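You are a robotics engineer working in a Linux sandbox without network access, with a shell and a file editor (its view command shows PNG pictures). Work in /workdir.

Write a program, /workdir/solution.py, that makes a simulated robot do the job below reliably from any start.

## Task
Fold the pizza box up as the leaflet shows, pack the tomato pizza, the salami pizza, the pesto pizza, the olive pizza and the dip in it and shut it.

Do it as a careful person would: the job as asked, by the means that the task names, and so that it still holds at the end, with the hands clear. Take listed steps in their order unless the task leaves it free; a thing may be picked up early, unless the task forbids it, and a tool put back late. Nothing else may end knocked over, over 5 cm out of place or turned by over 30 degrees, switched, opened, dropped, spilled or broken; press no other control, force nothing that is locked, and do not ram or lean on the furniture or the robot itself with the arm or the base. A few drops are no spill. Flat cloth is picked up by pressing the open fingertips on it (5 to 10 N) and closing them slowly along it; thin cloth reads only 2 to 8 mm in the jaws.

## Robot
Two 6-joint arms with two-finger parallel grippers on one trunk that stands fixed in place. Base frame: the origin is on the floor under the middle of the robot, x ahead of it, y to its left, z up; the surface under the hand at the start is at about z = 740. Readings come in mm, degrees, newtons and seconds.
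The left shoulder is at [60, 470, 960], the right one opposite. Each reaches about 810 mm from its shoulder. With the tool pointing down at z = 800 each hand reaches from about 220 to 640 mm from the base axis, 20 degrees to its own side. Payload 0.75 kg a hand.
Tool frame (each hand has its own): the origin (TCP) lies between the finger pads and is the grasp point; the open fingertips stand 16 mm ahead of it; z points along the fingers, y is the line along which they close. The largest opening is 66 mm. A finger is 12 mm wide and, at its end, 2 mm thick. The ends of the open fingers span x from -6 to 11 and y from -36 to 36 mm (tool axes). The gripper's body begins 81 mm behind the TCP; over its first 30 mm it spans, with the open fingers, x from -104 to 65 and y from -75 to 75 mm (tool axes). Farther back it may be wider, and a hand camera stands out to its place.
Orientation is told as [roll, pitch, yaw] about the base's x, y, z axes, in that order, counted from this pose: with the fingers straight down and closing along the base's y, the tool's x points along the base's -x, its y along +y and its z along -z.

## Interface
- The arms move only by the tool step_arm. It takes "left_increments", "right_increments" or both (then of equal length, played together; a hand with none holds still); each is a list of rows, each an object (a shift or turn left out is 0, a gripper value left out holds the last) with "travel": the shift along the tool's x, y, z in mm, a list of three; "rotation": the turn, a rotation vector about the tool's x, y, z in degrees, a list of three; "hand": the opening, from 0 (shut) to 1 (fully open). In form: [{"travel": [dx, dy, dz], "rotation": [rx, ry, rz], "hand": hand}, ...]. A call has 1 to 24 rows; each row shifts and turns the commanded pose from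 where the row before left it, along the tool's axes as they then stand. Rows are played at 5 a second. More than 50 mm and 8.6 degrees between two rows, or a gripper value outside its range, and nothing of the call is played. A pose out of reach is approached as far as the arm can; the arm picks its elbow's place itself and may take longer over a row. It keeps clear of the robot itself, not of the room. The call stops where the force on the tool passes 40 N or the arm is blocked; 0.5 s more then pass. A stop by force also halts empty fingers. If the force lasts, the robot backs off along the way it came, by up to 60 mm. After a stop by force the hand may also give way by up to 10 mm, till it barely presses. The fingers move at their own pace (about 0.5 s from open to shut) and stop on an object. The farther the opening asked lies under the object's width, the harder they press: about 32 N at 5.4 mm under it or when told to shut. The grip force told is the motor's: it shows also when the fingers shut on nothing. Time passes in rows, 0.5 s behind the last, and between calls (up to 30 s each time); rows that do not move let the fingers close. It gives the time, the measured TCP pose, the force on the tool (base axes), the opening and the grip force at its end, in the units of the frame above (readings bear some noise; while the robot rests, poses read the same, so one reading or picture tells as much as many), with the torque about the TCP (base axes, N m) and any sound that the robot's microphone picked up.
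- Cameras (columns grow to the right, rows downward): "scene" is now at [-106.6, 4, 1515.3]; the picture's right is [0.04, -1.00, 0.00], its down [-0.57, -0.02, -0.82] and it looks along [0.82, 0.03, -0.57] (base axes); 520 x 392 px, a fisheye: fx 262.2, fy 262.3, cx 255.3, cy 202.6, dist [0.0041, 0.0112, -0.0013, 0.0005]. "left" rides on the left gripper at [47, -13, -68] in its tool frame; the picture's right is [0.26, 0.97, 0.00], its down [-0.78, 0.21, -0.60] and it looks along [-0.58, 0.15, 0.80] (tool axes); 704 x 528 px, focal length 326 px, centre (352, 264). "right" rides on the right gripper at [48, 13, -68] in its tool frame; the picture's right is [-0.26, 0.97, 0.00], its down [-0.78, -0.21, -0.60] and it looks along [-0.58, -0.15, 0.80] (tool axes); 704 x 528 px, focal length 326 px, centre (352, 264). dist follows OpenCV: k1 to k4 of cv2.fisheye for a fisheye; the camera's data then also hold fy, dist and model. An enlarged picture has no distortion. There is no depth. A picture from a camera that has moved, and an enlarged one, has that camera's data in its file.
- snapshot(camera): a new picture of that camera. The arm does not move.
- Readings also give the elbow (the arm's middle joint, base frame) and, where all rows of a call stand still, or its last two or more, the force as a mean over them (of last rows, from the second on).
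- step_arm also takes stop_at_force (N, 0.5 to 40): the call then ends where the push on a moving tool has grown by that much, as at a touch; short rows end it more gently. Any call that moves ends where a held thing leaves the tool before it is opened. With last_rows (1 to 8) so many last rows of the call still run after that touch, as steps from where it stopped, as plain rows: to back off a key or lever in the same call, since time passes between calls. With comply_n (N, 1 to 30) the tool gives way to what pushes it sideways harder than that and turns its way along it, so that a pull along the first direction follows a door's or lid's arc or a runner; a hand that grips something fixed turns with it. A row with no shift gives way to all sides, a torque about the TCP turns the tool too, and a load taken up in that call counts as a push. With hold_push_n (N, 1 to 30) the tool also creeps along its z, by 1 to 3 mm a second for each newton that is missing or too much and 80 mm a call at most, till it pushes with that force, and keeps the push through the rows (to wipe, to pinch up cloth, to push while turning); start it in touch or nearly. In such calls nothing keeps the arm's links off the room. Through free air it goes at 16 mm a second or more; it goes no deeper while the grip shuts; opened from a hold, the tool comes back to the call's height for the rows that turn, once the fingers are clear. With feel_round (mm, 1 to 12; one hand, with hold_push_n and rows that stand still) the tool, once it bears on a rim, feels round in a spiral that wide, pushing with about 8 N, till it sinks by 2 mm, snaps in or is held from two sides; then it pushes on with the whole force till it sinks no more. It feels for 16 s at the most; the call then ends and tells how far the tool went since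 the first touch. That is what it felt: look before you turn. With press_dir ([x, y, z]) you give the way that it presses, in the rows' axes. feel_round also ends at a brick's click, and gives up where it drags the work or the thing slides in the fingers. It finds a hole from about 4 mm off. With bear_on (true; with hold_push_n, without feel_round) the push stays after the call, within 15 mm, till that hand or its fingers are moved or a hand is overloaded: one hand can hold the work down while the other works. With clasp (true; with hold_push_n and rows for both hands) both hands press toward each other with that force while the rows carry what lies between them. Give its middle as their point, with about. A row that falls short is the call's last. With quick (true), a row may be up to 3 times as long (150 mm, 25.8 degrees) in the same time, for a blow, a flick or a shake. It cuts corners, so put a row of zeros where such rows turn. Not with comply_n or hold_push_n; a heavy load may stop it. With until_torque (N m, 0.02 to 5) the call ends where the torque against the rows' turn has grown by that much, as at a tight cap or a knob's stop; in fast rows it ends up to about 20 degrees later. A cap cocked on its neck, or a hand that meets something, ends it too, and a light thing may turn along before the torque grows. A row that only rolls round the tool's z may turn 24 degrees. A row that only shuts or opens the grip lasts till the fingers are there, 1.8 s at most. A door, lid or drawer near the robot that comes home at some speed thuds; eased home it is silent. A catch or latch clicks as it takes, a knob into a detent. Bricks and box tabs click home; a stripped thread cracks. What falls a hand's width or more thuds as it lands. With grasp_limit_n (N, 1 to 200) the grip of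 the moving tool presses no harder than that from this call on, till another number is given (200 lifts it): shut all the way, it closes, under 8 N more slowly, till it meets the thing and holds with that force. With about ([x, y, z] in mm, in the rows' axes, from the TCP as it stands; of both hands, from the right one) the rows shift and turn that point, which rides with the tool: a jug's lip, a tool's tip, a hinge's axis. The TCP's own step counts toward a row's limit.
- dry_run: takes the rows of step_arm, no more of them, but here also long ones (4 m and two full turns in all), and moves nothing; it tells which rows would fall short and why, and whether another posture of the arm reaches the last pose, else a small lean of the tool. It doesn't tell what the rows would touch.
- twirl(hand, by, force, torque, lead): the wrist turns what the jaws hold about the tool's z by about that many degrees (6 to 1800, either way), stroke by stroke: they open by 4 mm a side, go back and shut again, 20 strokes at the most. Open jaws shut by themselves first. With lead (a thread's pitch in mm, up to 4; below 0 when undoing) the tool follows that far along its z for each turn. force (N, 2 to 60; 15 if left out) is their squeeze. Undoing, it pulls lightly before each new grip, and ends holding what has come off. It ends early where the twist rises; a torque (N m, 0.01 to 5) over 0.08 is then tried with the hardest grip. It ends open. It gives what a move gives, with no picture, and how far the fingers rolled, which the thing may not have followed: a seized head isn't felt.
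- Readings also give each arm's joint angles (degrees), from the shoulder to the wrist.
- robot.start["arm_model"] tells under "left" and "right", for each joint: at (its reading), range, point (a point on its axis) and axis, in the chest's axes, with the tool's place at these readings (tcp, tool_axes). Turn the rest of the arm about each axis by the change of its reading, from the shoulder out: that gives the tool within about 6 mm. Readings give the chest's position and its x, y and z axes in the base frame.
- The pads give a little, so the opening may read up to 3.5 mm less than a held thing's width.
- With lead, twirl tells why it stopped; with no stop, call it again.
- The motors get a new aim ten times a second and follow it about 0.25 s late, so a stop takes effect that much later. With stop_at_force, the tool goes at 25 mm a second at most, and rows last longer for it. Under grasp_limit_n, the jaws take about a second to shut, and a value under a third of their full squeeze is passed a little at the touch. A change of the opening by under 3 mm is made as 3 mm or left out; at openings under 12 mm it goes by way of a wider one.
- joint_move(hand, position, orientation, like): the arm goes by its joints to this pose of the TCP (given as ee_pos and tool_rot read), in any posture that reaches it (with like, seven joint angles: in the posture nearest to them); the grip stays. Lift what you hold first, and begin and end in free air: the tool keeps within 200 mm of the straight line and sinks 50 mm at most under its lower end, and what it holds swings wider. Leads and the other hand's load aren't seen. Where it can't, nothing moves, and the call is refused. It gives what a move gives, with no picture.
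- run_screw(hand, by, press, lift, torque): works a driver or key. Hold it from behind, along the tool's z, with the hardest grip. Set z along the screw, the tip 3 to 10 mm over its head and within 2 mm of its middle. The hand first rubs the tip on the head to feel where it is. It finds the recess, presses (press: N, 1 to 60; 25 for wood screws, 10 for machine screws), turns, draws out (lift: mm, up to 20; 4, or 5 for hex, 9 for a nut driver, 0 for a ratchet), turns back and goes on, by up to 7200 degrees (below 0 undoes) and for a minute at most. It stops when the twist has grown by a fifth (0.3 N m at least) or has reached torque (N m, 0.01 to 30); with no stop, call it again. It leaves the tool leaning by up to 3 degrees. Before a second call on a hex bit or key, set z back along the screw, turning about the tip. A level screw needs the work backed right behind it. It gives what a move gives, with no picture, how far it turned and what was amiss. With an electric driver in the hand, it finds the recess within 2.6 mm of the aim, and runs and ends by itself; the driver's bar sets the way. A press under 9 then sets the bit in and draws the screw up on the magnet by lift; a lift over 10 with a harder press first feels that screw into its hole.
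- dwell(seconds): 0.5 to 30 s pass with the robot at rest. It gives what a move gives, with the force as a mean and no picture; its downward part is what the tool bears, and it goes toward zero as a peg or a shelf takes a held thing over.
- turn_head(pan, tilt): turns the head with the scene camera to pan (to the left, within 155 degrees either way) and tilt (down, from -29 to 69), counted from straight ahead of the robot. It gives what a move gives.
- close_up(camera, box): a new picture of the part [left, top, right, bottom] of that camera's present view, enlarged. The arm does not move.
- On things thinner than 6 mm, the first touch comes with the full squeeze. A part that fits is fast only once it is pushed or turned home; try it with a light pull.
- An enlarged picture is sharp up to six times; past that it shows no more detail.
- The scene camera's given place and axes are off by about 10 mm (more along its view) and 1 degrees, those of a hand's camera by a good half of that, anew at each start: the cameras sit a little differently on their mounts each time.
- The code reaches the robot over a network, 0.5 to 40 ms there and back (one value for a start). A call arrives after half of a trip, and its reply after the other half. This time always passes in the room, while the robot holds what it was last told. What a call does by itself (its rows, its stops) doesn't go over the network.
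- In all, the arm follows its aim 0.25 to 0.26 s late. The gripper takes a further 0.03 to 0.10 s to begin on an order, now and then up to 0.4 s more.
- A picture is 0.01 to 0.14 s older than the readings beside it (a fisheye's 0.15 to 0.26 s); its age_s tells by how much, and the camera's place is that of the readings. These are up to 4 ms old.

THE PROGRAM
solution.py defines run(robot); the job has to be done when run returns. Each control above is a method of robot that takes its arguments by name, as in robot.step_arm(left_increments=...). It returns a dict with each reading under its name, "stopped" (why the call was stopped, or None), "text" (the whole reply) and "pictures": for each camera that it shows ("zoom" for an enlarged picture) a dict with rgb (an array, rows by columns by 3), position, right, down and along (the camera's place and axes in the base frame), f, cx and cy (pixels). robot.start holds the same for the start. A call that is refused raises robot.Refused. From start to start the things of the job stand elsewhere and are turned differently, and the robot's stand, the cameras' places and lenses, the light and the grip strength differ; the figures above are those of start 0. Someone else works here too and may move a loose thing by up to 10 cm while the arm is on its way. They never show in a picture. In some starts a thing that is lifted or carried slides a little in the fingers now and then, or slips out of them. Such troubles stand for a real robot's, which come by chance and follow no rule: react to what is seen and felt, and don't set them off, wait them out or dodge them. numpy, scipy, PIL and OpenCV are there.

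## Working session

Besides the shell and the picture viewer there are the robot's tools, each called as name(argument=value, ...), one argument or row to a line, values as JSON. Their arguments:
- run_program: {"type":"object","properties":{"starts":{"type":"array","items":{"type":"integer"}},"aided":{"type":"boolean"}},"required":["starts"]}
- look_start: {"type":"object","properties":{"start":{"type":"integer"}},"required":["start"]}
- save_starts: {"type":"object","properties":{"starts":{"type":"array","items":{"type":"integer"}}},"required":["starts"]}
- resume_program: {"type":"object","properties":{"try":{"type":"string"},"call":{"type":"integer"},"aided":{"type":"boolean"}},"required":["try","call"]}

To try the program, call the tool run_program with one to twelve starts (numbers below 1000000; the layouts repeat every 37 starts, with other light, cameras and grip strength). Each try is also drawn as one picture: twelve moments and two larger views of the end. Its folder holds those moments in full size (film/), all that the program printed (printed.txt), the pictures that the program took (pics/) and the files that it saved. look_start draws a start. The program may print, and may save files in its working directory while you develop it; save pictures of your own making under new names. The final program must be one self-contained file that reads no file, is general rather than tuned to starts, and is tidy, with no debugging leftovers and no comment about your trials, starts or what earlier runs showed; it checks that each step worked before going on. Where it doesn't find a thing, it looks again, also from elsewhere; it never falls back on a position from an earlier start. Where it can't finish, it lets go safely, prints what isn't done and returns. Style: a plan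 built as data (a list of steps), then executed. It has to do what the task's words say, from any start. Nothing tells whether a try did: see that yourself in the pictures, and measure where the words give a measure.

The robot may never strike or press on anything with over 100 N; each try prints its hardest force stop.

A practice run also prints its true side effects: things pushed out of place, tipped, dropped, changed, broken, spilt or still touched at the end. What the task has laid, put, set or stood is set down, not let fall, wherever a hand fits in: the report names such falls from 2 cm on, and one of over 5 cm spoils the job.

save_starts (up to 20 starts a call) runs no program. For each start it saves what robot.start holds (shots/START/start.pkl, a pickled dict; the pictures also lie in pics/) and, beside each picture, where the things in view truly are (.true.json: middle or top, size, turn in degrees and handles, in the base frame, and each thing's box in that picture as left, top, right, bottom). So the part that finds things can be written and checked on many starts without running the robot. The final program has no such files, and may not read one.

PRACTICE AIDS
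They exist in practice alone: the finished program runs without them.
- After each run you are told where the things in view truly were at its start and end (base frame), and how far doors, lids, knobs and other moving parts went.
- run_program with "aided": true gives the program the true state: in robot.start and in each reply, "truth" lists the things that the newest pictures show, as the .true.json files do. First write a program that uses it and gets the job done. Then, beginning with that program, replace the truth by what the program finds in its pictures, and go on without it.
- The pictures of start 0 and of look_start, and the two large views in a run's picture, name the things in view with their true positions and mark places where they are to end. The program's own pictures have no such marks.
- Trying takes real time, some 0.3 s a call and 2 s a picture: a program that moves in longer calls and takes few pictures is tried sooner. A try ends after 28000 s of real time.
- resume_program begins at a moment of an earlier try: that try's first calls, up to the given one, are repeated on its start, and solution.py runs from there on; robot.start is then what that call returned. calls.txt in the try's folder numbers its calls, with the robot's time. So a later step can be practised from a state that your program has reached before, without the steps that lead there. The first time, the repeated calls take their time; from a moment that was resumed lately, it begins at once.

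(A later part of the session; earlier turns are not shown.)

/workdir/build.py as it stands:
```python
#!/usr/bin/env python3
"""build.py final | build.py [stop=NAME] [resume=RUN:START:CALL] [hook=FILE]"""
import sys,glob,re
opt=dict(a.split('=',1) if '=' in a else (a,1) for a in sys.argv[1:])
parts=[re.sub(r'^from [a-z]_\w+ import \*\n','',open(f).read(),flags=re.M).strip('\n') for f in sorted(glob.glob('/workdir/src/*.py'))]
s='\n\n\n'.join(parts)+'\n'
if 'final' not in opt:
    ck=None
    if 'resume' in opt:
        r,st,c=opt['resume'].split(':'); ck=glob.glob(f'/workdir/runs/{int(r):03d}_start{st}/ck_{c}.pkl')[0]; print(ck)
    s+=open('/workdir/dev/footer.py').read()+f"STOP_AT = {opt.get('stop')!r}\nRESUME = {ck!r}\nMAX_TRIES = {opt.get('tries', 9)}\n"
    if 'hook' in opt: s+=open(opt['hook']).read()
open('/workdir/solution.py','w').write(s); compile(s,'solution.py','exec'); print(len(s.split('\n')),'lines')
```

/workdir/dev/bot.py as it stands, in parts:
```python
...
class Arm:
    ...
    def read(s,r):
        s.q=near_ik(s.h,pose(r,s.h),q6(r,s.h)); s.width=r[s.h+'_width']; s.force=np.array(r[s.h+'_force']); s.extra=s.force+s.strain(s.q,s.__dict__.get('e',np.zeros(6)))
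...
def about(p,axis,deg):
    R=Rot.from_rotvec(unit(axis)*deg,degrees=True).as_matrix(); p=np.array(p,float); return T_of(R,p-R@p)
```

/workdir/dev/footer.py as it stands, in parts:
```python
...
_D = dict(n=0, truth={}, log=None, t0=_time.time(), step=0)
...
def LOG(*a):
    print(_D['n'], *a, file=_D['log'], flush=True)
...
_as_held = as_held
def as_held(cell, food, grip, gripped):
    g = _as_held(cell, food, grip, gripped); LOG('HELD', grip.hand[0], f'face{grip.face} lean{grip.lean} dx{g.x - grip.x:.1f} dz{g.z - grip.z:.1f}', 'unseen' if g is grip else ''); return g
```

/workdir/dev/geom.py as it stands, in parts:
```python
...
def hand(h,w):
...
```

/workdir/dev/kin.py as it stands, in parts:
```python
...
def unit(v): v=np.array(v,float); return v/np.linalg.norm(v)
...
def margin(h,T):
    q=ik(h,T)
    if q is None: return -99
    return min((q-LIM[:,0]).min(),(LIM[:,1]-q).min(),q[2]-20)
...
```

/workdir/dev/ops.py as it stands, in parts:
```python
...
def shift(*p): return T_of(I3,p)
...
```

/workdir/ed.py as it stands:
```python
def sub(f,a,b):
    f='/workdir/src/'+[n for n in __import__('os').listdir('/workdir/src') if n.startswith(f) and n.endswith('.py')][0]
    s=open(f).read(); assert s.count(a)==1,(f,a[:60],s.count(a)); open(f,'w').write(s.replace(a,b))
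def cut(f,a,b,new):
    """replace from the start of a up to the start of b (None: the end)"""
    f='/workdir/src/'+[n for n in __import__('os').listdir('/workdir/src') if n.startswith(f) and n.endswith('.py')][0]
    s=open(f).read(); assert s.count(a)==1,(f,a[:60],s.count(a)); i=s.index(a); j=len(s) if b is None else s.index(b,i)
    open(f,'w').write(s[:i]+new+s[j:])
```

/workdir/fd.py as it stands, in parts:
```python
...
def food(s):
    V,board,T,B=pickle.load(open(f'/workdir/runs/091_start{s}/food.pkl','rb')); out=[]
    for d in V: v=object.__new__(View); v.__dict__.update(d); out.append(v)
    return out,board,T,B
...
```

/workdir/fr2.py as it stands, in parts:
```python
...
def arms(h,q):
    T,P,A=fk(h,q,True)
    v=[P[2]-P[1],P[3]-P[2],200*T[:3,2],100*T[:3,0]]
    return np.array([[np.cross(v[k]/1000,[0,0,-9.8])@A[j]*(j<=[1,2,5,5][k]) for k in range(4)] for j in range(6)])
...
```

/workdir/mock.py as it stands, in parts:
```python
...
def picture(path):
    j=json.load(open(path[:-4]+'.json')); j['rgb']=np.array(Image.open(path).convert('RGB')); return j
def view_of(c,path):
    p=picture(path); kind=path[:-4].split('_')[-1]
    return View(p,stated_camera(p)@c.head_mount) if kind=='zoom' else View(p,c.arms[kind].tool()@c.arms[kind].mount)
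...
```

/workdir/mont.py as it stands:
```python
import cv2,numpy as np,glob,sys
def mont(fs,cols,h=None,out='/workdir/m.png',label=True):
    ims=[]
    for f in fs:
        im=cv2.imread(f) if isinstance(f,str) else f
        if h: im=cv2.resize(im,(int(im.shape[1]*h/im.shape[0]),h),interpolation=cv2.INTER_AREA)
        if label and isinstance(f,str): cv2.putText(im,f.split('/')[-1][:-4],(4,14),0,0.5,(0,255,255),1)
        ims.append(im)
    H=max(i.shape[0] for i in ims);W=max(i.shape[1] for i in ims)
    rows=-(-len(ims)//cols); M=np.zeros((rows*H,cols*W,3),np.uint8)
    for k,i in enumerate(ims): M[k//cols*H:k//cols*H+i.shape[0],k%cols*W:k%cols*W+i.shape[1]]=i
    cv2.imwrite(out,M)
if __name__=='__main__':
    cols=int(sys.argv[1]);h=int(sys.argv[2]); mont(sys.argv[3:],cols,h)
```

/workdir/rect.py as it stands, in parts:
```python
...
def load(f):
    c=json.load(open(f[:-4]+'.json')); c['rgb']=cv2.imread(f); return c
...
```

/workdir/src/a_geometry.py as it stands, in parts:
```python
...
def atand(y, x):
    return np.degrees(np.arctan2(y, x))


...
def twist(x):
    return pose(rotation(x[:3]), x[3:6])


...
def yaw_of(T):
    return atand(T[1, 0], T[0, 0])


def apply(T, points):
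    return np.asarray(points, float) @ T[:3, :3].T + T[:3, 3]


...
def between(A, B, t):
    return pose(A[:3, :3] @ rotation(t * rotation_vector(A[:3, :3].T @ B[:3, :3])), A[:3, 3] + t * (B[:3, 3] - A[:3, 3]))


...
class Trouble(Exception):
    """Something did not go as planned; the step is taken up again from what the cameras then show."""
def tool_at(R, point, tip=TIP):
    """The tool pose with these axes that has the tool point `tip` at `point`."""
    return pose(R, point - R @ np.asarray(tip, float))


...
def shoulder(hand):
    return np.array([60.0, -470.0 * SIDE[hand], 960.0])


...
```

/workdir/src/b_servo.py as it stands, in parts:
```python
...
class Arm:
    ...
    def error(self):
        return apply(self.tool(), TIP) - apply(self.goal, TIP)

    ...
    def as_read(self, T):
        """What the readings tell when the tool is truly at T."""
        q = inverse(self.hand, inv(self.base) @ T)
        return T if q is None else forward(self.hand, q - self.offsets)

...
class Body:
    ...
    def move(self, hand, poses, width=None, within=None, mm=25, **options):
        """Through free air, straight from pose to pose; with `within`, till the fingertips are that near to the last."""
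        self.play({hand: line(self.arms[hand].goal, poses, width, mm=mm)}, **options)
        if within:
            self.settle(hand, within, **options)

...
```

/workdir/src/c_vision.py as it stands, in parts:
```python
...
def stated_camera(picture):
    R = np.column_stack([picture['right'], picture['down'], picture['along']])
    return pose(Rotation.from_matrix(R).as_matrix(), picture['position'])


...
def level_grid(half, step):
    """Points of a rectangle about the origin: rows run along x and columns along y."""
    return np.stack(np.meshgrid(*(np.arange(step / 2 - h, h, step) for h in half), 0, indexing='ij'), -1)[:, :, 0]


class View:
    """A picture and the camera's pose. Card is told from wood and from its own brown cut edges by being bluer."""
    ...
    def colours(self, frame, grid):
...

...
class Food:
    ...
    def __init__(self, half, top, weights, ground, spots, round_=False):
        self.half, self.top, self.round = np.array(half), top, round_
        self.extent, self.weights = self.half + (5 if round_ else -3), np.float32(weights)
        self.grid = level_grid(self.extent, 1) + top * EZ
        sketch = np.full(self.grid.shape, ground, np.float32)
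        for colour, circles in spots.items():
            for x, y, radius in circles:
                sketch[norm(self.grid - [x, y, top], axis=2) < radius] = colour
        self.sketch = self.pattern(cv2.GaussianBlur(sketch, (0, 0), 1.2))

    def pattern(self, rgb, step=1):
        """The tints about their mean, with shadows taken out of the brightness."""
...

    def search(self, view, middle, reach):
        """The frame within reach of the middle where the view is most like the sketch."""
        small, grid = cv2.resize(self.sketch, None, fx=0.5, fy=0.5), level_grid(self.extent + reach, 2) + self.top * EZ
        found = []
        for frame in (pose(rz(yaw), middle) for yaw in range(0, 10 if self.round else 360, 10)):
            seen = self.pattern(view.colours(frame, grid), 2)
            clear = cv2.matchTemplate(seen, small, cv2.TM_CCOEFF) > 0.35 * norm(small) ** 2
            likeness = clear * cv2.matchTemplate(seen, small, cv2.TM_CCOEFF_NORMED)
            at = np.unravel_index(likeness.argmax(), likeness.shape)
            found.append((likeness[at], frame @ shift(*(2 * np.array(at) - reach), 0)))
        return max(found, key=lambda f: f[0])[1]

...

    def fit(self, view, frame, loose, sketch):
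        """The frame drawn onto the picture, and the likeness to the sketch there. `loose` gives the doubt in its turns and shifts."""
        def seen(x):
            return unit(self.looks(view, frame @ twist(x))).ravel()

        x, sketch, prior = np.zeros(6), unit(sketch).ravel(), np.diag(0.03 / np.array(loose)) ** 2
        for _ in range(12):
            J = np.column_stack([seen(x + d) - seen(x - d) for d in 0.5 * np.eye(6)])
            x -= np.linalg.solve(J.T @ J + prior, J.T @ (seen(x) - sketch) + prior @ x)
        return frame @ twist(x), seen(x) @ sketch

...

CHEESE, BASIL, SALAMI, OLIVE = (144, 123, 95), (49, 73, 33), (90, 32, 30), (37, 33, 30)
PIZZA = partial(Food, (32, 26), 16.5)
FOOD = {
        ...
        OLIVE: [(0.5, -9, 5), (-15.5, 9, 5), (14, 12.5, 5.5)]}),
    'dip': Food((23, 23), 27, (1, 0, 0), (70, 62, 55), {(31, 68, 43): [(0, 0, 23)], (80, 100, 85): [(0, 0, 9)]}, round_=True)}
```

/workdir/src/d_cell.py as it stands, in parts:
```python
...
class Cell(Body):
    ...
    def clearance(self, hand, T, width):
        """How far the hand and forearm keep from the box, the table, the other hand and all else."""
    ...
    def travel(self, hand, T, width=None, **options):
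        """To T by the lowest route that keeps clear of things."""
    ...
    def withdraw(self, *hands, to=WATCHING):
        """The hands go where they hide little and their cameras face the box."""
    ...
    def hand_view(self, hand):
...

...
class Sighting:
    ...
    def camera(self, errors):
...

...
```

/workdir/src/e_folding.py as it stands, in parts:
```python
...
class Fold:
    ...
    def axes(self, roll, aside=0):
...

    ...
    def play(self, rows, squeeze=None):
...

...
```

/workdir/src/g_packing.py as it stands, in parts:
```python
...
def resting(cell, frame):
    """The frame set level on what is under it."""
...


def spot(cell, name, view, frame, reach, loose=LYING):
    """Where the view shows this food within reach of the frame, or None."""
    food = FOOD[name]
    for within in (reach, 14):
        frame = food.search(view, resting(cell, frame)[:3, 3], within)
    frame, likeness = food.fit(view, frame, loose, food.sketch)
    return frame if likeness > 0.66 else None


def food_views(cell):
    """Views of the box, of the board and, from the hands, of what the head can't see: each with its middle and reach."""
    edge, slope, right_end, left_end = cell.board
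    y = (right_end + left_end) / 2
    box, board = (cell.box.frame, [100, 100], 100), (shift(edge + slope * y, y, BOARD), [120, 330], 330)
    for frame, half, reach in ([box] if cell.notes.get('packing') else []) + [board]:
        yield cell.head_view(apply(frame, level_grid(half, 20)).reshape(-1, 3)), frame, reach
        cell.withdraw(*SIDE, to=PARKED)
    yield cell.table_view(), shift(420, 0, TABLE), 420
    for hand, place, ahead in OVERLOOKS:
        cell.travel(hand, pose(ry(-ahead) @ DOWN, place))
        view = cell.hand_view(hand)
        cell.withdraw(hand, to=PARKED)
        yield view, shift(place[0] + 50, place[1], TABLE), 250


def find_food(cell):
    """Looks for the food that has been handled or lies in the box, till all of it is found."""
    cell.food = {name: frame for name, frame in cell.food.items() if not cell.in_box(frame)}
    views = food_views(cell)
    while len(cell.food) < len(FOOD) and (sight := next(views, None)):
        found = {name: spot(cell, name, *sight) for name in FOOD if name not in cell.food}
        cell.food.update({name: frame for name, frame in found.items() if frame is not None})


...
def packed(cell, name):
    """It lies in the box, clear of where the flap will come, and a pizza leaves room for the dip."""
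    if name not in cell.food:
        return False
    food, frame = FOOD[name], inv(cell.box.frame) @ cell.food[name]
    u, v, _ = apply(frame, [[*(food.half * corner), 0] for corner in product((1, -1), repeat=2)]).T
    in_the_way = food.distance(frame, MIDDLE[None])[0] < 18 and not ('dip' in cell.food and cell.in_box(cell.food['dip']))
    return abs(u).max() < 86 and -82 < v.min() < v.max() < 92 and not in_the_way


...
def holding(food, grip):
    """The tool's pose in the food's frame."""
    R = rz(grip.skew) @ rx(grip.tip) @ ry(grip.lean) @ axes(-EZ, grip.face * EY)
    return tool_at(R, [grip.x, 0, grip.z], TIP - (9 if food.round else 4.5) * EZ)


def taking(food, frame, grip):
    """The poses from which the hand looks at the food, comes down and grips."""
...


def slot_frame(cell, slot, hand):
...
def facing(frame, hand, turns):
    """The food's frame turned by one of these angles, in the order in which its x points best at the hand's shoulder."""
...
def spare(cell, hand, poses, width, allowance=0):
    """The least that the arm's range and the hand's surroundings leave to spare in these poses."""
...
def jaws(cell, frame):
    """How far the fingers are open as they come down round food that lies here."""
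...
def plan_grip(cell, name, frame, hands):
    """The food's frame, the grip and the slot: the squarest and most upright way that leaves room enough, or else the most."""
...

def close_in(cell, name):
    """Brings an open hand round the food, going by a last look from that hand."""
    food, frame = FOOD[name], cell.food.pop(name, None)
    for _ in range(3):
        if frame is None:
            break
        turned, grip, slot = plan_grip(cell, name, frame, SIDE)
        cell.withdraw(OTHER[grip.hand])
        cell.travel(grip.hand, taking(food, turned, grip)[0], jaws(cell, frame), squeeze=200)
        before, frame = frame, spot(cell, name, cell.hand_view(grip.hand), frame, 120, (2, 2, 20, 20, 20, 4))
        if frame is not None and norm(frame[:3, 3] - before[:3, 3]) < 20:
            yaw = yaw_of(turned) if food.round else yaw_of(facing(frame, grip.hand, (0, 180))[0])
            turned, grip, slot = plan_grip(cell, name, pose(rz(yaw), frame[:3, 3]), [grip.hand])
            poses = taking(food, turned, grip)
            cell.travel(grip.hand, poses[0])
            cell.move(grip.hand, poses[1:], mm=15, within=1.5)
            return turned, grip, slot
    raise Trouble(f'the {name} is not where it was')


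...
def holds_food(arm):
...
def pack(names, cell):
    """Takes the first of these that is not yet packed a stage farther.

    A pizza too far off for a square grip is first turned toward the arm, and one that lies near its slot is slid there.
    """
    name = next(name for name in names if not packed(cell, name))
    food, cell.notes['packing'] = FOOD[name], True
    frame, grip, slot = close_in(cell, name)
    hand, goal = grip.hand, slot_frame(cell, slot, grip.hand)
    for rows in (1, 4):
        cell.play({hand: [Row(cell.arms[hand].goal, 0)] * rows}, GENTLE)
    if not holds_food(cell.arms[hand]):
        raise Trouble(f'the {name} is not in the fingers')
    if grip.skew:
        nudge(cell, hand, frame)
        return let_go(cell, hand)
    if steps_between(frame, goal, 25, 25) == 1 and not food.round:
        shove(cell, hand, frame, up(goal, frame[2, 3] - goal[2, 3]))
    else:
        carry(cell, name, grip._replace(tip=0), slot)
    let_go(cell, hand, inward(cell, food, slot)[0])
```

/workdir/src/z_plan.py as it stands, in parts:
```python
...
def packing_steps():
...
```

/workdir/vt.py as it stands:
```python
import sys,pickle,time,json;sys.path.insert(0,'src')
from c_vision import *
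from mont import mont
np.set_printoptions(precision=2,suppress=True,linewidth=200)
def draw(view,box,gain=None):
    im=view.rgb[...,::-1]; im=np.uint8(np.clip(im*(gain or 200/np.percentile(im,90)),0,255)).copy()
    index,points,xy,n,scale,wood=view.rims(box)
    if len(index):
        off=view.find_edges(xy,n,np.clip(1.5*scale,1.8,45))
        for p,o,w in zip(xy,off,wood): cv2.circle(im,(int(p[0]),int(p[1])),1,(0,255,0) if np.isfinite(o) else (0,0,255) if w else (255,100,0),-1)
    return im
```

```bash
cd /workdir; python3 - <<'EOF'
import glob,re
for d in sorted(glob.glob('runs/11[45]_start*')):
    L=open(d+'/log.txt').read().split('\n')
    for i,l in enumerate(L):
        w=l.split()
        if len(w)>2 and w[1]=='close_in':
            seq=[];j=i
            while j<len(L) and L[j].split()[1] in('close_in','settle','pack'):
                m=re.search(r':e\[(.*?)\] F\[(.*?)\]',L[j]); seq.append((L[j].split()[1][0],[float(x) for x in m.group(1).split()],m.group(2).split()[-1])); j+=1
            if abs(seq[-1][1][2])>4: print(d[5:],w[0],' '.join(f"{k}({e[0]:.0f},{e[1]:.0f},{e[2]:.1f})F{f}" for k,e,f in seq))
EOF
```

```text
114_start37 915 c(0,2,0.2)F5. s(1,1,0.4)F2. s(1,1,0.5)F0. s(0,1,0.5)F-2. p(1,1,0.8)F0. p(2,-0,6.6)F-1.
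114_start37 1041 c(-3,-2,-4.2)F1. s(0,-0,0.1)F-1. p(3,1,4.6)F-1. p(2,1,5.3)F1.
114_start38 983 c(-3,-2,-6.9)F1. s(-0,0,1.0)F-2. p(2,2,8.5)F-0. p(3,3,11.1)F0.
114_start86 880 c(-0,-0,-1.9)F1. s(-0,-0,-0.5)F-1. p(3,2,5.5)F-1. p(1,1,6.0)F-0.
114_start88 974 c(0,-0,-0.8)F1. p(-0,-1,-4.2)F1. p(-0,-1,-4.5)F3.
114_start93 880 c(-2,-2,-3.9)F2. s(-0,0,-0.5)F-1. p(1,0,4.0)F-2. p(2,0,4.1)F0.
115_start112 122 c(-1,2,-1.7)F2. s(-1,0,-1.5)F-0. s(-1,0,-1.1)F-2. s(-1,0,-0.7)F-1. p(1,2,5.9)F-0. p(2,2,6.6)F-1.
115_start113 142 c(0,-1,-1.7)F2. s(1,1,1.1)F-2. s(-0,-0,-1.4)F-2. s(2,1,5.0)F0. p(4,1,8.1)F2. p(4,1,8.1)F3.
115_start117 144 c(-1,-0,-1.4)F0. s(-1,-0,-2.8)F-2. s(-1,-0,-0.9)F-1. p(0,1,2.1)F-0. p(0,1,5.5)F-1.
115_start38 122 c(-2,-1,-2.0)F3. s(-1,2,-2.5)F-1. s(-2,0,-2.1)F-2. s(-2,0,-1.6)F-2. p(-0,1,3.0)F0. p(1,1,5.3)F-1.
115_start38 202 c(0,-0,-1.0)F2. p(-2,-0,-5.0)F2. p(-1,-1,-5.1)F4.
115_start38 224 c(-1,0,-0.7)F1. p(-2,-1,-4.7)F2. p(-2,-2,-4.9)F3.
115_start86 205 c(-0,-0,0.9)F1. p(-1,1,-4.5)F3. p(-1,1,-4.5)F2.
```

```bash
cd /workdir/runs/114_start86/pics; python3 - <<'EOF'
import cv2,numpy as np,json
ims=[]
for f,(x,y),r in (('1107_left',(278,158),50),('1096_zoom',(None,None),45),('1111_left',(None,None),60),('1103_right',(None,None),60),('1097_zoom',(None,None),45),('1099_right',(None,None),60)):
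    im=cv2.imread(f+'.png'); j=json.load(open(f+'.json'))
    R=np.column_stack([j['right'],j['down'],j['along']]); q=R.T@(np.array([585,102,771])-j['position']); x,y=(j['cx']+j['f']*q[0]/q[2],j['cy']+j['f']*q[1]/q[2]); print(f,im.shape,round(x),round(y),round(q[2]),round(j['f']))
    M=np.float32([[200/r,0,200-x*200/r],[0,200/r,200-y*200/r]]); ims.append(cv2.warpAffine(im,M,(400,400),flags=cv2.INTER_CUBIC))
cv2.imwrite('/workdir/m.png',np.vstack([np.hstack(ims[:3]),np.hstack(ims[3:])]))
EOF
grep -h -A12 '"dip"' /workdir/shots/1/pics/000_scene.true.json | head -30
```

```text
1107_left (528, 704, 3) 269 146 318 326
1096_zoom (520, 520, 3) 177 210 1005 683
1111_left (528, 704, 3) 206 286 412 326
1103_right (528, 704, 3) 750 111 271 326
1097_zoom (520, 520, 3) 231 176 1005 470
1099_right (528, 704, 3) 539 344 388 326
{"time_s": 0.0, "things": [{"name": "pizza box", "centre": [339.0, -141.0, 741.0], "size": [173.0, 183.0, 3.0], "yaw": 2.0, "tilt": 0, "foot_top_z": [740.0, 743.0], "box": [218, 208, 286, 263]}, {"name": "tomato pizza", "centre": [591.0, 44.0, 759.0], "size": [64.0, 52.0, 19.0], "yaw": -86.0, "tilt": 0, "foot_top_z": [750.0, 769.0], "box": [178, 183, 196, 198]}, {"name": "pizza box inside", "top": [339.0, -139.0, 743.0], "size": [146.0, 146.0], "yaw": 2.0}, {"name": "salami pizza", "centre": [594.0, -53.0, 759.0], "size": [64.0, 52.0, 19.0], "yaw": -91.0, "tilt": 0, "foot_top_z": [750.0, 769.0], "box": [202, 176, 220, 191]}, {"name": "pesto pizza", "centre": [596.0, -151.0, 759.0], "size": [64.0, 52.0, 19.0], "yaw": -87.0, "tilt": 0, "foot_top_z": [750.0, 769.0], "box": [226, 171, 245, 185]}, {"name": "olive pizza", "centre": [599.0, -249.0, 759.0], "size": [64.0, 52.0, 19.0], "yaw": -92.0, "tilt": 0, "foot_top_z": [750.0, 769.0], "box": [249, 166, 268, 178]},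 {"name": "dip", "centre": [601.0, -340.0, 763.0], "size": [46.0, 46.0, 27.0], "yaw": -89.0, "tilt": 0, "foot_top_z": [750.0, 777.0], "box": [274, 161, 286, 172]}, {"name": "microphone handle", "centre": [468.0, -557.0, 792.0], "size": [40.0, 40.0, 105.0], "yaw": -90.0, "tilt": 0, "foot_top_z": [740.0, 845.0], "box": [334, 161, 349, 185]}, {"name": "pizza box lid", "centre": [331.0, 87.0, 741.0], "moves": "turns", "axis": [1.0, 0.03, 0.0], "pivot": [334.0, 0.0, 741.0], "now": 0.0, "shut_open": [90.0, 0.0], "box": [158, 225, 217, 283]}, {"name": "pizza box back wall", "centre": [335.0, -24.0, 741.0], "moves": "turns", "axis": [1.0, 0.03, 0.0], "pivot": [336.0, -50.0, 741.0], "now": -0.0, "shut_open": [90.0, 0.0], "box": [205, 220, 232, 268]}, {"name": "pizza box right lid wing", "centre": [433.0, 94.0, 741.0], "handles": [[447.0, 106.0, 741.0]], "moves": "turns", "axis": [0.03, -1.0, 0.0], "pivot": [413.0, 90.0, 741.0], "now": 0.0, "shut_open": [90.0, 0.0], "box": [160, 220, 204, 238]}, {"name": "battery barrel", "centre": [348.0, -547.0, 783.0], "size": [36.0, 36.0, 77.0], "yaw": -90.0, "tilt": 0, "foot_top_z": [745.0, 822.0], "box": [348, 187, 362, 204]}, {"name": "pizza box right back ear", "centre": [446.0, -21.0, 741.0], "handles": [[441.0, 0.0, 741.0]], "moves": "turns", "axis": [1.0, 0.03, 0.0], "pivot": [448.0, -49.0, 741.0], "now": 0.0, "shut_open": [90.0, 0.0], "box": [202, 210, 220, 224]}, {"name": "pizza box inner wall", "centre": [345.0, -314.0, 741.0], "handles": [[345.0, -331.0, 741.0]], "moves": "turns", "axis": [-1.0, -0.03, 0.0], "pivot": [344.0, -289.0, 741.0], "now": 0.0, "shut_open": [90.0, 0.0], "box": [282, 201, 313, 241]}, {"name": "pizza box right front ear", "centre": [454.0, -255.0, 741.0], "handles": [[451.0, -278.0, 741.0]], "moves": "turns",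 "axis": [-1.0, -0.03, 0.0], "pivot": [454.0, -226.0, 741.0], "now": -0.0, "shut_open": [90.0, 0.0], "box": [262, 195, 281, 206]}, {"name": "pizza box left lid wing", "centre": [230.0, 87.0, 741.0], "handles": [[215.0, 98.0, 741.0]], "moves": "turns", "axis": [-0.03, 1.0, 0.0], "pivot": [249.0, 84.0, 741.0], "now": 0.0, "shut_open": [90.0, 0.0], "box": [166, 264, 215, 288]}]}
```

View /workdir/m.png

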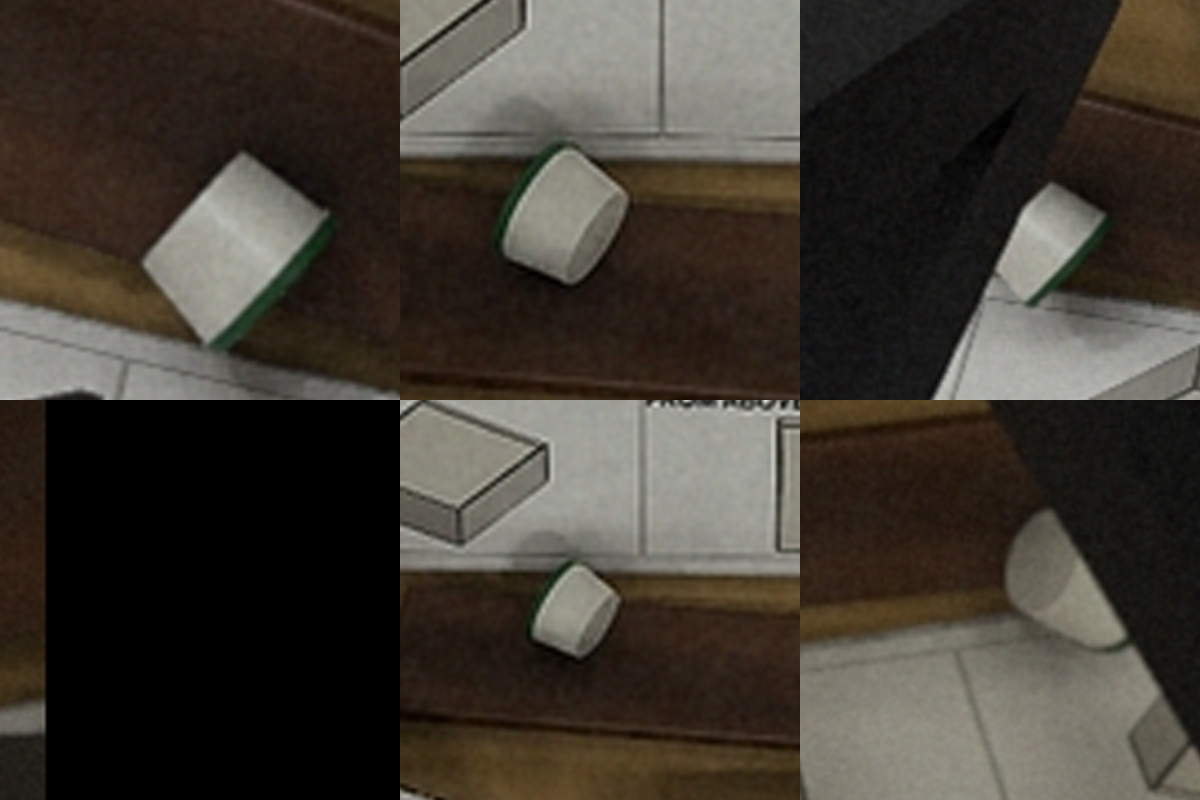

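```bash
cd /workdir; python3 - <<'EOF'
from ed import *
sub('c','''    def search(self, view, middle, reach):
        """The frame within reach of the middle where the view is most like the sketch."""
        small, grid = cv2.resize(self.sketch, None, fx=0.5, fy=0.5), level_grid(self.extent + reach, 2) + self.top * EZ
        found = []
        for frame in (pose(rz(yaw), middle) for yaw in range(0, 10 if self.round else 360, 10)):
            seen = self.pattern(view.colours(frame, grid), 2)
''','''    def expected(self, view, frame):
        """The pattern that the view should show if this food lies at the frame."""
        return self.pattern(cv2.GaussianBlur(self.sketch, (0, 0), 1.2))

    def search(self, view, middle, reach):
        """The frame within reach of the middle where the view is most as expected."""
        grid, found = level_grid(self.extent + reach, 2) + self.top * EZ, []
        for frame in (pose(rz(yaw), middle) for yaw in range(0, 10 if self.round else 360, 10)):
            seen, small = self.pattern(view.colours(frame, grid), 2), cv2.resize(self.expected(view, frame), None, fx=0.5, fy=0.5)
''')
sub('c','''        sketch = np.full(self.grid.shape, ground, np.float32)
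        for colour, circles in spots.items():
            for x, y, radius in circles:
                sketch[norm(self.grid - [x, y, top], axis=2) < radius] = colour
        self.sketch = self.pattern(cv2.GaussianBlur(sketch, (0, 0), 1.2))
''','''        self.sketch = np.full(self.grid.shape, ground, np.float32)
        for colour, circles in spots.items():
            for x, y, radius in circles:
                self.sketch[norm(self.grid - [x, y, top], axis=2) < radius] = colour
''')
sub('c','''    def fit(self, view, frame, loose, sketch):
        """The frame drawn onto the picture, and the likeness to the sketch there. `loose` gives the doubt in its turns and shifts."""
''','''    def fit(self, view, frame, loose, pattern):
        """The frame drawn onto the picture, and the likeness to the pattern there. `loose` gives the doubt in its turns and shifts."""
''')
sub('c','''        x, sketch, prior = np.zeros(6), unit(sketch).ravel(),''','''        x, pattern, prior = np.zeros(6), unit(pattern).ravel(),''')
sub('c','''J.T @ (seen(x) - sketch) + prior @ x)
        return frame @ twist(x), seen(x) @ sketch''','''J.T @ (seen(x) - pattern) + prior @ x)
        return frame @ twist(x), seen(x) @ pattern''')
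sub('c','''CHEESE, BASIL, SALAMI, OLIVE = (144, 123, 95), (49, 73, 33), (90, 32, 30), (37, 33, 30)
''','''class ToppledDip(Food):
    """The dip lying on its side, with x toward its bottom. It is sketched anew for each place that it is seen from."""

    def expected(self, view, frame):
        eye, sketch, lying = apply(inv(frame), view.camera[:3, 3]), self.sketch.copy(), pose(ry(-78), [13, 0, 18])
        parts = [(TUB, [(17.5, 0), (22.5, 24)]), (FOIL, [(23, 24), (23, 27)])]
        for colour, rims in parts if apply(inv(lying), eye)[2] > 27 else parts[::-1]:
            rays = apply(lying, [[*(radius * ray(a)), z] for radius, z in rims for a in range(0, 360, 15)]) - eye
            outline = eye + rays * (self.top - eye[2]) / rays[:, 2:]
            cv2.fillConvexPoly(sketch, cv2.convexHull(np.int32(outline[:, 1::-1] + self.extent)), colour)
        return self.pattern(cv2.GaussianBlur(sketch, (0, 0), 1.2))


CHEESE, BASIL, SALAMI, OLIVE = (144, 123, 95), (49, 73, 33), (90, 32, 30), (37, 33, 30)
TUB, FOIL = (135, 135, 125), (31, 68, 43)
''')
sub('c','''{(31, 68, 43): [(0, 0, 23)], (80, 100, 85): [(0, 0, 9)]}, round_=True)}''','''{FOIL: [(0, 0, 23)], (80, 100, 85): [(0, 0, 9)]}, round_=True)}
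TOPPLED_DIP = ToppledDip((38, 38), 21, (1, 0.3, 0.3), (70, 48, 34), {})''')
cut('g','def spot(cell, name','def food_views','''def spot(cell, food, view, frame, reach, loose=LYING):
    """Where the view shows this food within reach of the frame, or None."""
    for within in (reach, 14):
        frame = food.search(view, resting(cell, frame)[:3, 3], within)
    frame, likeness = food.fit(view, frame, loose, food.expected(view, frame))
    return frame if likeness > 0.66 else None


''')
sub('g','found = {name: spot(cell, name, *sight) for name in FOOD if name not in cell.food}','found = {name: spot(cell, food, *sight) for name, food in FOOD.items() if name not in cell.food}')
sub('g','spot(cell, name, cell.hand_view(grip.hand), frame, 120','spot(cell, food, cell.hand_view(grip.hand), frame, 120')
sub('g','TIP - (9 if food.round else 4.5) * EZ','TIP - (16 if food.round else 6.5) * EZ')
EOF
cat > tp.py <<'EOF'
from mock import *
import sys
c=load('runs/114_start86/ck_1050.pkl')
def lk(food,view,frame,reach):
    for within in (reach,14): frame=food.search(view,resting(c,frame)[:3,3],within)
    frame,l=food.fit(view,frame,LYING,food.expected(view,frame)); return frame,l
edge,slope,r,l=c.board; y=(r+l)/2
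for w in ((1,0.3,0.3),(1,0,0),(1,0.3,0.1),(1,0.6,0.6)):
  TOPPLED_DIP.weights=np.float32(w); print(w)
  for f in ('1096_zoom','1097_zoom','1091_zoom','1031_zoom','1063_zoom','986_zoom'):
    v=view_of(c,f'runs/114_start86/pics/{f}.png'); t=time.time()
    for mid,reach in ((shift(edge+slope*y,y,BOARD),330),):
        fr,li=lk(TOPPLED_DIP,v,mid,reach); fr2,l2=lk(FOOD['dip'],v,mid,reach)
        print('  ',f,fr[:3,3],round(yaw_of(fr)),round(li,2),'| upright',fr2[:3,3],round(l2,2),round(time.time()-t,1))
EOF
python3 tp.py
```

```text
(1, 0.3, 0.3)
   1096_zoom [586.04  96.2  750.  ] -120 0.83 | upright [334.67 -77.51 743.  ] 0.49 4.1
   1097_zoom [585.27  96.31 750.  ] -120 0.82 | upright [334.51 -77.25 743.  ] 0.49 4.2
   1091_zoom [377.83 -24.16 743.  ] -149 0.33 | upright [334.54 -77.32 743.  ] 0.47 4.3
   1031_zoom [581.92  62.99 750.  ] 9 0.87 | upright [569.94  60.8  750.  ] 0.93 4.2
   1063_zoom [581.4   58.83 750.  ] 12 0.87 | upright [569.69  56.3  750.  ] 0.93 4.3
   986_zoom [599.42 154.65 750.  ] 25 0.84 | upright [586.69 149.38 750.  ] 0.91 4.5
(1, 0, 0)
   1096_zoom [585.97  96.19 750.  ] -120 0.87 | upright [334.67 -77.51 743.  ] 0.49 3.9
   1097_zoom [585.11  96.44 750.  ] -118 0.85 | upright [334.51 -77.25 743.  ] 0.49 4.1
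   1091_zoom [385.42 -23.21 743.  ] -166 0.36 | upright [334.54 -77.32 743.  ] 0.47 4.3
   1031_zoom [582.28  63.11 750.  ] 10 0.91 | upright [569.94  60.8  750.  ] 0.93 4.2
   1063_zoom [581.7   59.02 750.  ] 14 0.91 | upright [569.69  56.3  750.  ] 0.93 4.1
   986_zoom [599.08 154.97 750.  ] 28 0.88 | upright [586.69 149.38 750.  ] 0.91 4.2
(1, 0.3, 0.1)
   1096_zoom [585.87  96.21 750.  ] -120 0.86 | upright [334.67 -77.51 743.  ] 0.49 4.0
   1097_zoom [585.01  96.43 750.  ] -118 0.83 | upright [334.51 -77.25 743.  ] 0.49 4.0
   1091_zoom [379.95 -24.11 743.  ] -157 0.35 | upright [334.54 -77.32 743.  ] 0.47 4.3
   1031_zoom [582.28  63.11 750.  ] 10 0.89 | upright [569.94  60.8  750.  ] 0.93 4.4
   1063_zoom [581.69  58.99 750.  ] 13 0.9 | upright [569.69  56.3  750.  ] 0.93 4.0
   986_zoom [599.2  154.79 750.  ] 27 0.87 | upright [586.69 149.38 750.  ] 0.91 4.5
(1, 0.6, 0.6)
   1096_zoom [586.13  96.18 750.  ] -121 0.8 | upright [334.67 -77.51 743.  ] 0.49 3.9
   1097_zoom [585.37  96.12 750.  ] -121 0.8 | upright [334.51 -77.25 743.  ] 0.49 4.2
   1091_zoom [ 352.33 -118.41  743.  ] 97 0.31 | upright [334.54 -77.32 743.  ] 0.47 4.3
   1031_zoom [581.07  62.73 750.  ] 8 0.78 | upright [569.94  60.8  750.  ] 0.93 4.2
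   1063_zoom [580.66  58.46 750.  ] 11 0.78 | upright [569.69  56.3  750.  ] 0.93 3.7
   986_zoom [600.41 154.05 750.  ] 20 0.74 | upright [586.69 149.38 750.  ] 0.91 4.0
```

```bash
cd /workdir; cat > tp2.py <<'EOF'
from mock import *
c=load('runs/114_start86/ck_1050.pkl')
def lk(food,view,frame,reach):
    for within in (reach,14): frame=food.search(view,resting(c,frame)[:3,3],within)
    frame,l=food.fit(view,frame,(2,2,20,20,20,4),food.expected(view,frame)); return frame,l
for w in ((1,0.3,0.3),(1,0.6,0.6),(1,0.5,1)):
  TOPPLED_DIP.weights=np.float32(w); print(w)
  for f in ('1013_left','1037_left','1069_left','1107_left'):
    p=picture(f'runs/114_start86/pics/{f}.png'); v=View(p,stated_camera(p))
    mid=shift(580,100,750); fr,li=lk(TOPPLED_DIP,v,mid,120); fr2,l2=lk(FOOD['dip'],v,mid,120)
    print('  ',f,v.camera[:3,3],fr[:3,3],round(yaw_of(fr)),round(li,2),'| upright',fr2[:3,3],round(l2,2))
EOF
python3 tp2.py
```

```text
(1, 0.3, 0.3)
   1013_left [591.3 167.1 960.8] [582.16 157.1  765.09] -162 0.73 | upright [583.83 157.03 756.83] 0.96
   1037_left [565.   82.4 961.8] [565.11  70.44 764.11] -171 0.72 | upright [566.74  69.5  754.82] 0.96
   1069_left [566.2  77.4 959.5] [565.01  65.1  764.92] -153 0.73 | upright [566.7   64.86 755.37] 0.96
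   1107_left [ 386.1  141.4 1053.5] [594.32 111.32 751.03] -119 0.88 | upright [446. -34. 740.] 0.0
(1, 0.6, 0.6)
   1013_left [591.3 167.1 960.8] [582.14 157.42 763.37] -171 0.69 | upright [583.83 157.03 756.83] 0.96
   1037_left [565.   82.4 961.8] [568.12  70.01 763.08] -2 0.68 | upright [566.74  69.5  754.82] 0.96
   1069_left [566.2  77.4 959.5] [564.73  65.06 763.64] -153 0.68 | upright [566.7   64.86 755.37] 0.96
   1107_left [ 386.1  141.4 1053.5] [595.11 111.11 750.15] -119 0.86 | upright [446. -34. 740.] 0.0
(1, 0.5, 1)
   1013_left [591.3 167.1 960.8] [581.53 157.12 761.43] -171 0.66 | upright [583.83 157.03 756.83] 0.96
   1037_left [565.   82.4 961.8] [568.02  69.97 761.98] -1 0.66 | upright [566.74  69.5  754.82] 0.96
   1069_left [566.2  77.4 959.5] [567.99  65.32 761.83] -1 0.66 | upright [566.7   64.86 755.37] 0.96
   1107_left [ 386.1  141.4 1053.5] [596.07 110.87 749.12] -119 0.87 | upright [446. -34. 740.] 0.0
```

```bash
cd /workdir; python3 - <<'EOF'
from ed import *
sub('c','''    """The dip lying on its side, with x toward its bottom. It is sketched anew for each place that it is seen from."""

    def expected(self, view, frame):
        eye, sketch, lying = apply(inv(frame), view.camera[:3, 3]), self.sketch.copy(), pose(ry(-78), [13, 0, 18])
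        parts = [(TUB, [(17.5, 0), (22.5, 24)]), (FOIL, [(23, 24), (23, 27)])]
        for colour, rims in parts if apply(inv(lying), eye)[2] > 27 else parts[::-1]:
            rays = apply(lying, [[''','''    """The dip lying on its side, with x toward its bottom. It is sketched anew for each place that it is seen from."""
    tub = pose(ry(-78), [13, 0, 18])

    def expected(self, view, frame):
        eye, sketch = apply(inv(frame), view.camera[:3, 3]), self.sketch.copy()
        parts = [(TUB, [(17.5, 0), (22.5, 24)]), (FOIL, [(23, 24), (23, 27)])]
        for colour, rims in parts if apply(inv(self.tub), eye)[2] > 27 else parts[::-1]:
            rays = apply(self.tub, [[''')
cut('g','def spot(cell, food','def food_views','''def match(cell, food, view, frame, reach, loose):
    """The frame within reach of this one at which the view is most like the food, and the likeness."""
    for within in (reach, 14):
        frame = food.search(view, resting(cell, frame)[:3, 3], within)
    return food.fit(view, frame, loose, food.expected(view, frame))


def spot(cell, name, view, near, reach, loose=LYING):
    """Where the view shows this food, or None. The dip is taken to stand upright unless it clearly lies on its side."""
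    frame, likeness = match(cell, FOOD[name], view, near, reach, loose)
    if FOOD[name].round and likeness < 0.88:
        lying, rival = match(cell, TOPPLED_DIP, view, near, reach, loose)
        if rival > max(likeness + 0.12, 0.72):
            return lying @ TOPPLED_DIP.tub
    return frame if likeness > 0.66 else None


def toppled(frame):
    return frame[2, 2] < 0.5


''')
sub('g','found = {name: spot(cell, food, *sight) for name, food in FOOD.items() if name not in cell.food}','found = {name: spot(cell, name, *sight) for name in FOOD if name not in cell.food}')
sub('g','''    if name not in cell.food:
        return False
    food, frame = FOOD[name], inv''','''    if name not in cell.food or toppled(cell.food[name]):
        return False
    food, frame = FOOD[name], inv''')
cut('g','def close_in(cell, name)','def as_held','''def stand_up(cell, hand, tub):
    """The shut fingertips tip the toppled dip back on to its bottom, pushing high on its lid. Tells where it should then be."""
    frame = tub @ inv(TOPPLED_DIP.tub)
    (x, y, _), way = shoulder(hand) - frame[:3, 3], [(-32, 75), (-32, 38), (18, 38), (18, 75)]
    strokes = [[tool_at(rz(atand(y, x)) @ ry(lean) @ axes(-EZ, face * EY), apply(frame, [along, 0, z])) for along, z in way]
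               for lean in (10, 20, 30, 38) for face in (1, -1)]
    poses = max(strokes, key=lambda poses: min(spare(cell, hand, poses, 0), 4))
    if spare(cell, hand, poses, 0) < -3:
        raise Trouble('the dip lies on its side where no finger gets at it')
    cell.travel(hand, poses[0], 0)
    cell.move(hand, poses[1:2], mm=15, within=2)
    cell.move(hand, poses[2:], mm=6)
    return frame @ shift(27, 0, 0)


def close_in(cell, name):
    """Brings an open hand round the food, going by a last look from that hand."""
    food, frame = FOOD[name], cell.food.pop(name, None)
    for _ in range(3):
        if frame is None:
            break
        turned, grip, slot = plan_grip(cell, name, resting(cell, frame), SIDE)
        cell.withdraw(OTHER[grip.hand])
        cell.travel(grip.hand, taking(food, turned, grip)[0], jaws(cell, frame), squeeze=200)
        before, frame = frame, spot(cell, name, cell.hand_view(grip.hand), frame, 120, (2, 2, 20, 20, 20, 4))
        if frame is not None and toppled(frame):
            frame = stand_up(cell, grip.hand, frame)
        elif frame is not None and norm(frame[:3, 3] - before[:3, 3]) < 20:
            yaw = yaw_of(turned) if food.round else yaw_of(facing(frame, grip.hand, (0, 180))[0])
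            turned, grip, slot = plan_grip(cell, name, pose(rz(yaw), frame[:3, 3]), [grip.hand])
            poses = taking(food, turned, grip)
            cell.travel(grip.hand, poses[0])
            cell.move(grip.hand, poses[1:], mm=15, within=1.5)
            return turned, grip, slot
    raise Trouble(f'the {name} is not where it was')


''')
sub('g','''    hand, goal = grip.hand, slot_frame(cell, slot, grip.hand)
    for rows in (1, 4):
        cell.play({hand: [Row(cell.arms[hand].goal, 0)] * rows}, GENTLE)
    if not holds_food(cell.arms[hand]):
        raise Trouble(f'the {name} is not in the fingers')
''','''    hand, arm, goal = grip.hand, cell.arms[grip.hand], slot_frame(cell, slot, grip.hand)
    arm.sense = np.zeros(6)  # joints that are still urged on would creep while the fingers close
    for rows in (1, 4):
        cell.play({hand: [Row(arm.goal, 0)] * rows}, GENTLE)
    if not holds_food(arm) or arm.error()[2] > 5:
        raise Trouble(f'the {name} is not well in the fingers')
''')
EOF
cat > tp3.py <<'EOF'
from mock import *
from multiprocessing import Pool
def job(a):
    d,n,step=a
    c=load(f'{d}/ck_{n}.pkl'); calls=[l.split() for l in open(d+'/calls.txt')]
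    files=sorted(glob.glob(d+'/pics/*.png'),key=lambda f:int(f.split('/')[-1].split('_')[0])); own=[f for f in files if not f.split('/')[-1].startswith('000')]
    shots=[int(x[0]) for x in calls if x[0].isdigit() and x[-1] in('snapshot','close_up')]
    i=max(j for j,m in enumerate(shots) if m<=n)+len(own)-len(shots)
    f=own[i]
    if 'zoom' not in f: return None
    v=view_of(c,f); out=[]
    for food in (FOOD['dip'],TOPPLED_DIP): out.append(match(c,food,v,c.box.frame,100,LYING)[1])
    return d[5:],step[:14],round(out[0],2),round(out[1],2)
jobs=[]
for d in sorted(glob.glob('runs/11[34]_start*')):
    for l in open(d+'/log.txt'):
        if 'ATTEMPT shut' in l or 'ATTEMPT pack the dip' in l or 'ATTEMPT pack the pesto' in l: jobs.append((d,int(l.split()[0]),l.split('ATTEMPT ')[1]))
with Pool(8) as p: R=[r for r in p.map(job,jobs) if r]
for k in ('shut','pack the dip','pack the pesto'): print(k,[(r[2],r[3]) for r in R if r[1].startswith(k)])
EOF
python3 tp3.py | sed 's/np.float[0-9]*//g'
```

```text
shut [((0.89), (0.78)), ((0.85), (0.7)), ((0.84), (0.74)), ((0.85), (0.72)), ((0.86), (0.73)), ((0.86), (0.71)), ((0.85), (0.71)), ((0.85), (0.7)), ((0.87), (0.76)), ((0.84), (0.7)), ((0.86), (0.72)), ((0.87), (0.74)), ((0.87), (0.75)), ((0.88), (0.73)), ((0.85), (0.7)), ((0.84), (0.71)), ((0.87), (0.76))]
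pack the dip [((-0.27), (0.37)), ((0.87), (0.7)), ((0.85), (0.7)), ((0.86), (0.7)), ((0.83), (0.71)), ((0.87), (0.71)), ((0.83), (0.69)), ((0.49), (0.38)), ((-0.18), (0.35)), ((0.45), (0.29)), ((0.49), (0.35)), ((0.49), (0.32)), ((0.49), (0.36)), ((-0.04), (0.34)), ((-0.27), (0.36)), ((0.47), (0.38)), ((-0.23), (0.37)), ((0.47), (0.35)), ((0.5), (0.36)), ((0.49), (0.38)), ((0.48), (0.38)), ((0.49), (0.36)), ((0.47), (0.39)), ((0.48), (0.41)), ((0.49), (0.36)), ((0.48), (0.38)), ((0.48), (0.35))]
pack the pesto [((0.47), (0.38)), ((0.48), (0.27)), ((-0.26), (0.34)), ((0.49), (0.38)), ((-0.18), (0.25)), ((0.45), (0.31)), ((0.49), (0.35)), ((0.5), (0.28)), ((0.49), (0.35)), ((0.51), (0.31)), ((0.49), (0.35)), ((-0.05), (0.31)), ((-0.25), (0.37)), ((0.47), (0.38)), ((0.48), (0.29)), ((-0.21), (0.34)), ((-0.23), (0.3)), ((0.47), (0.35)), ((0.5), (0.35)), ((0.49), (0.35)), ((0.48), (0.37)), ((0.48), (0.37)), ((0.47), (0.39)), ((0.48), (0.38)), ((0.49), (0.31)), ((0.48), (0.35))]
```

```bash
cd /workdir; cat > hook_topple.py <<'EOF'
PLAN[:] = [PLAN[0], *packing_steps()]
PLAN[-1] = PLAN[-1]._replace(tries=12)
_carry, _rng = carry, None
def carry(cell, name, grip, slot):
    global _rng
    if name != 'dip' or cell.notes.get('drops', 0) >= 3: return _carry(cell, name, grip, slot)
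    cell.notes['drops'] = cell.notes.get('drops', 0) + 1
    hand = grip.hand; arm = cell.arms[hand]; T = arm.goal; p = apply(T, TIP - 16 * EZ)
    _rng = _rng or np.random.default_rng(int(p[0] * 100))
    cell.move(hand, [up(T, 30)], squeeze=GENTLE)
    for _ in range(60):
        axis = rz(_rng.uniform(0, 360)) @ EX
        y = np.clip(p[1] + _rng.uniform(-60, 60), cell.board[2] + 50, cell.board[3] - 50)
        q = np.array([cell.board[0] + cell.board[1] * y + _rng.choice([30, 30, -45]), y, BOARD + 42])
        P = shift(*(q - p)) @ about(p, axis, 66) @ T
        if margin(hand, [arm.as_read(between(up(T, 30), P, t)) for t in (0.25, 0.5, 0.75, 1)]) > 3 and cell.clearance(hand, P, 66) > 4:
            cell.move(hand, [up(P, 15), P], squeeze=GENTLE); break
    cell.play({hand: [Row(arm.goal, OPEN)] * 6}, 200)
    raise Trouble('dropped on purpose')
_stand_up = stand_up
def stand_up(cell, hand, tub):
    f = tub @ inv(TOPPLED_DIP.tub); t = _D['truth'].get('dip'); LOG('STAND', hand, f[:3, 3], round(yaw_of(f)), t and (t['centre'], t['yaw'], t['tilt']))
    return _stand_up(cell, hand, tub)
EOF
./build.py hook=hook_topple.py tries=12
```

```text
2426 lines
```

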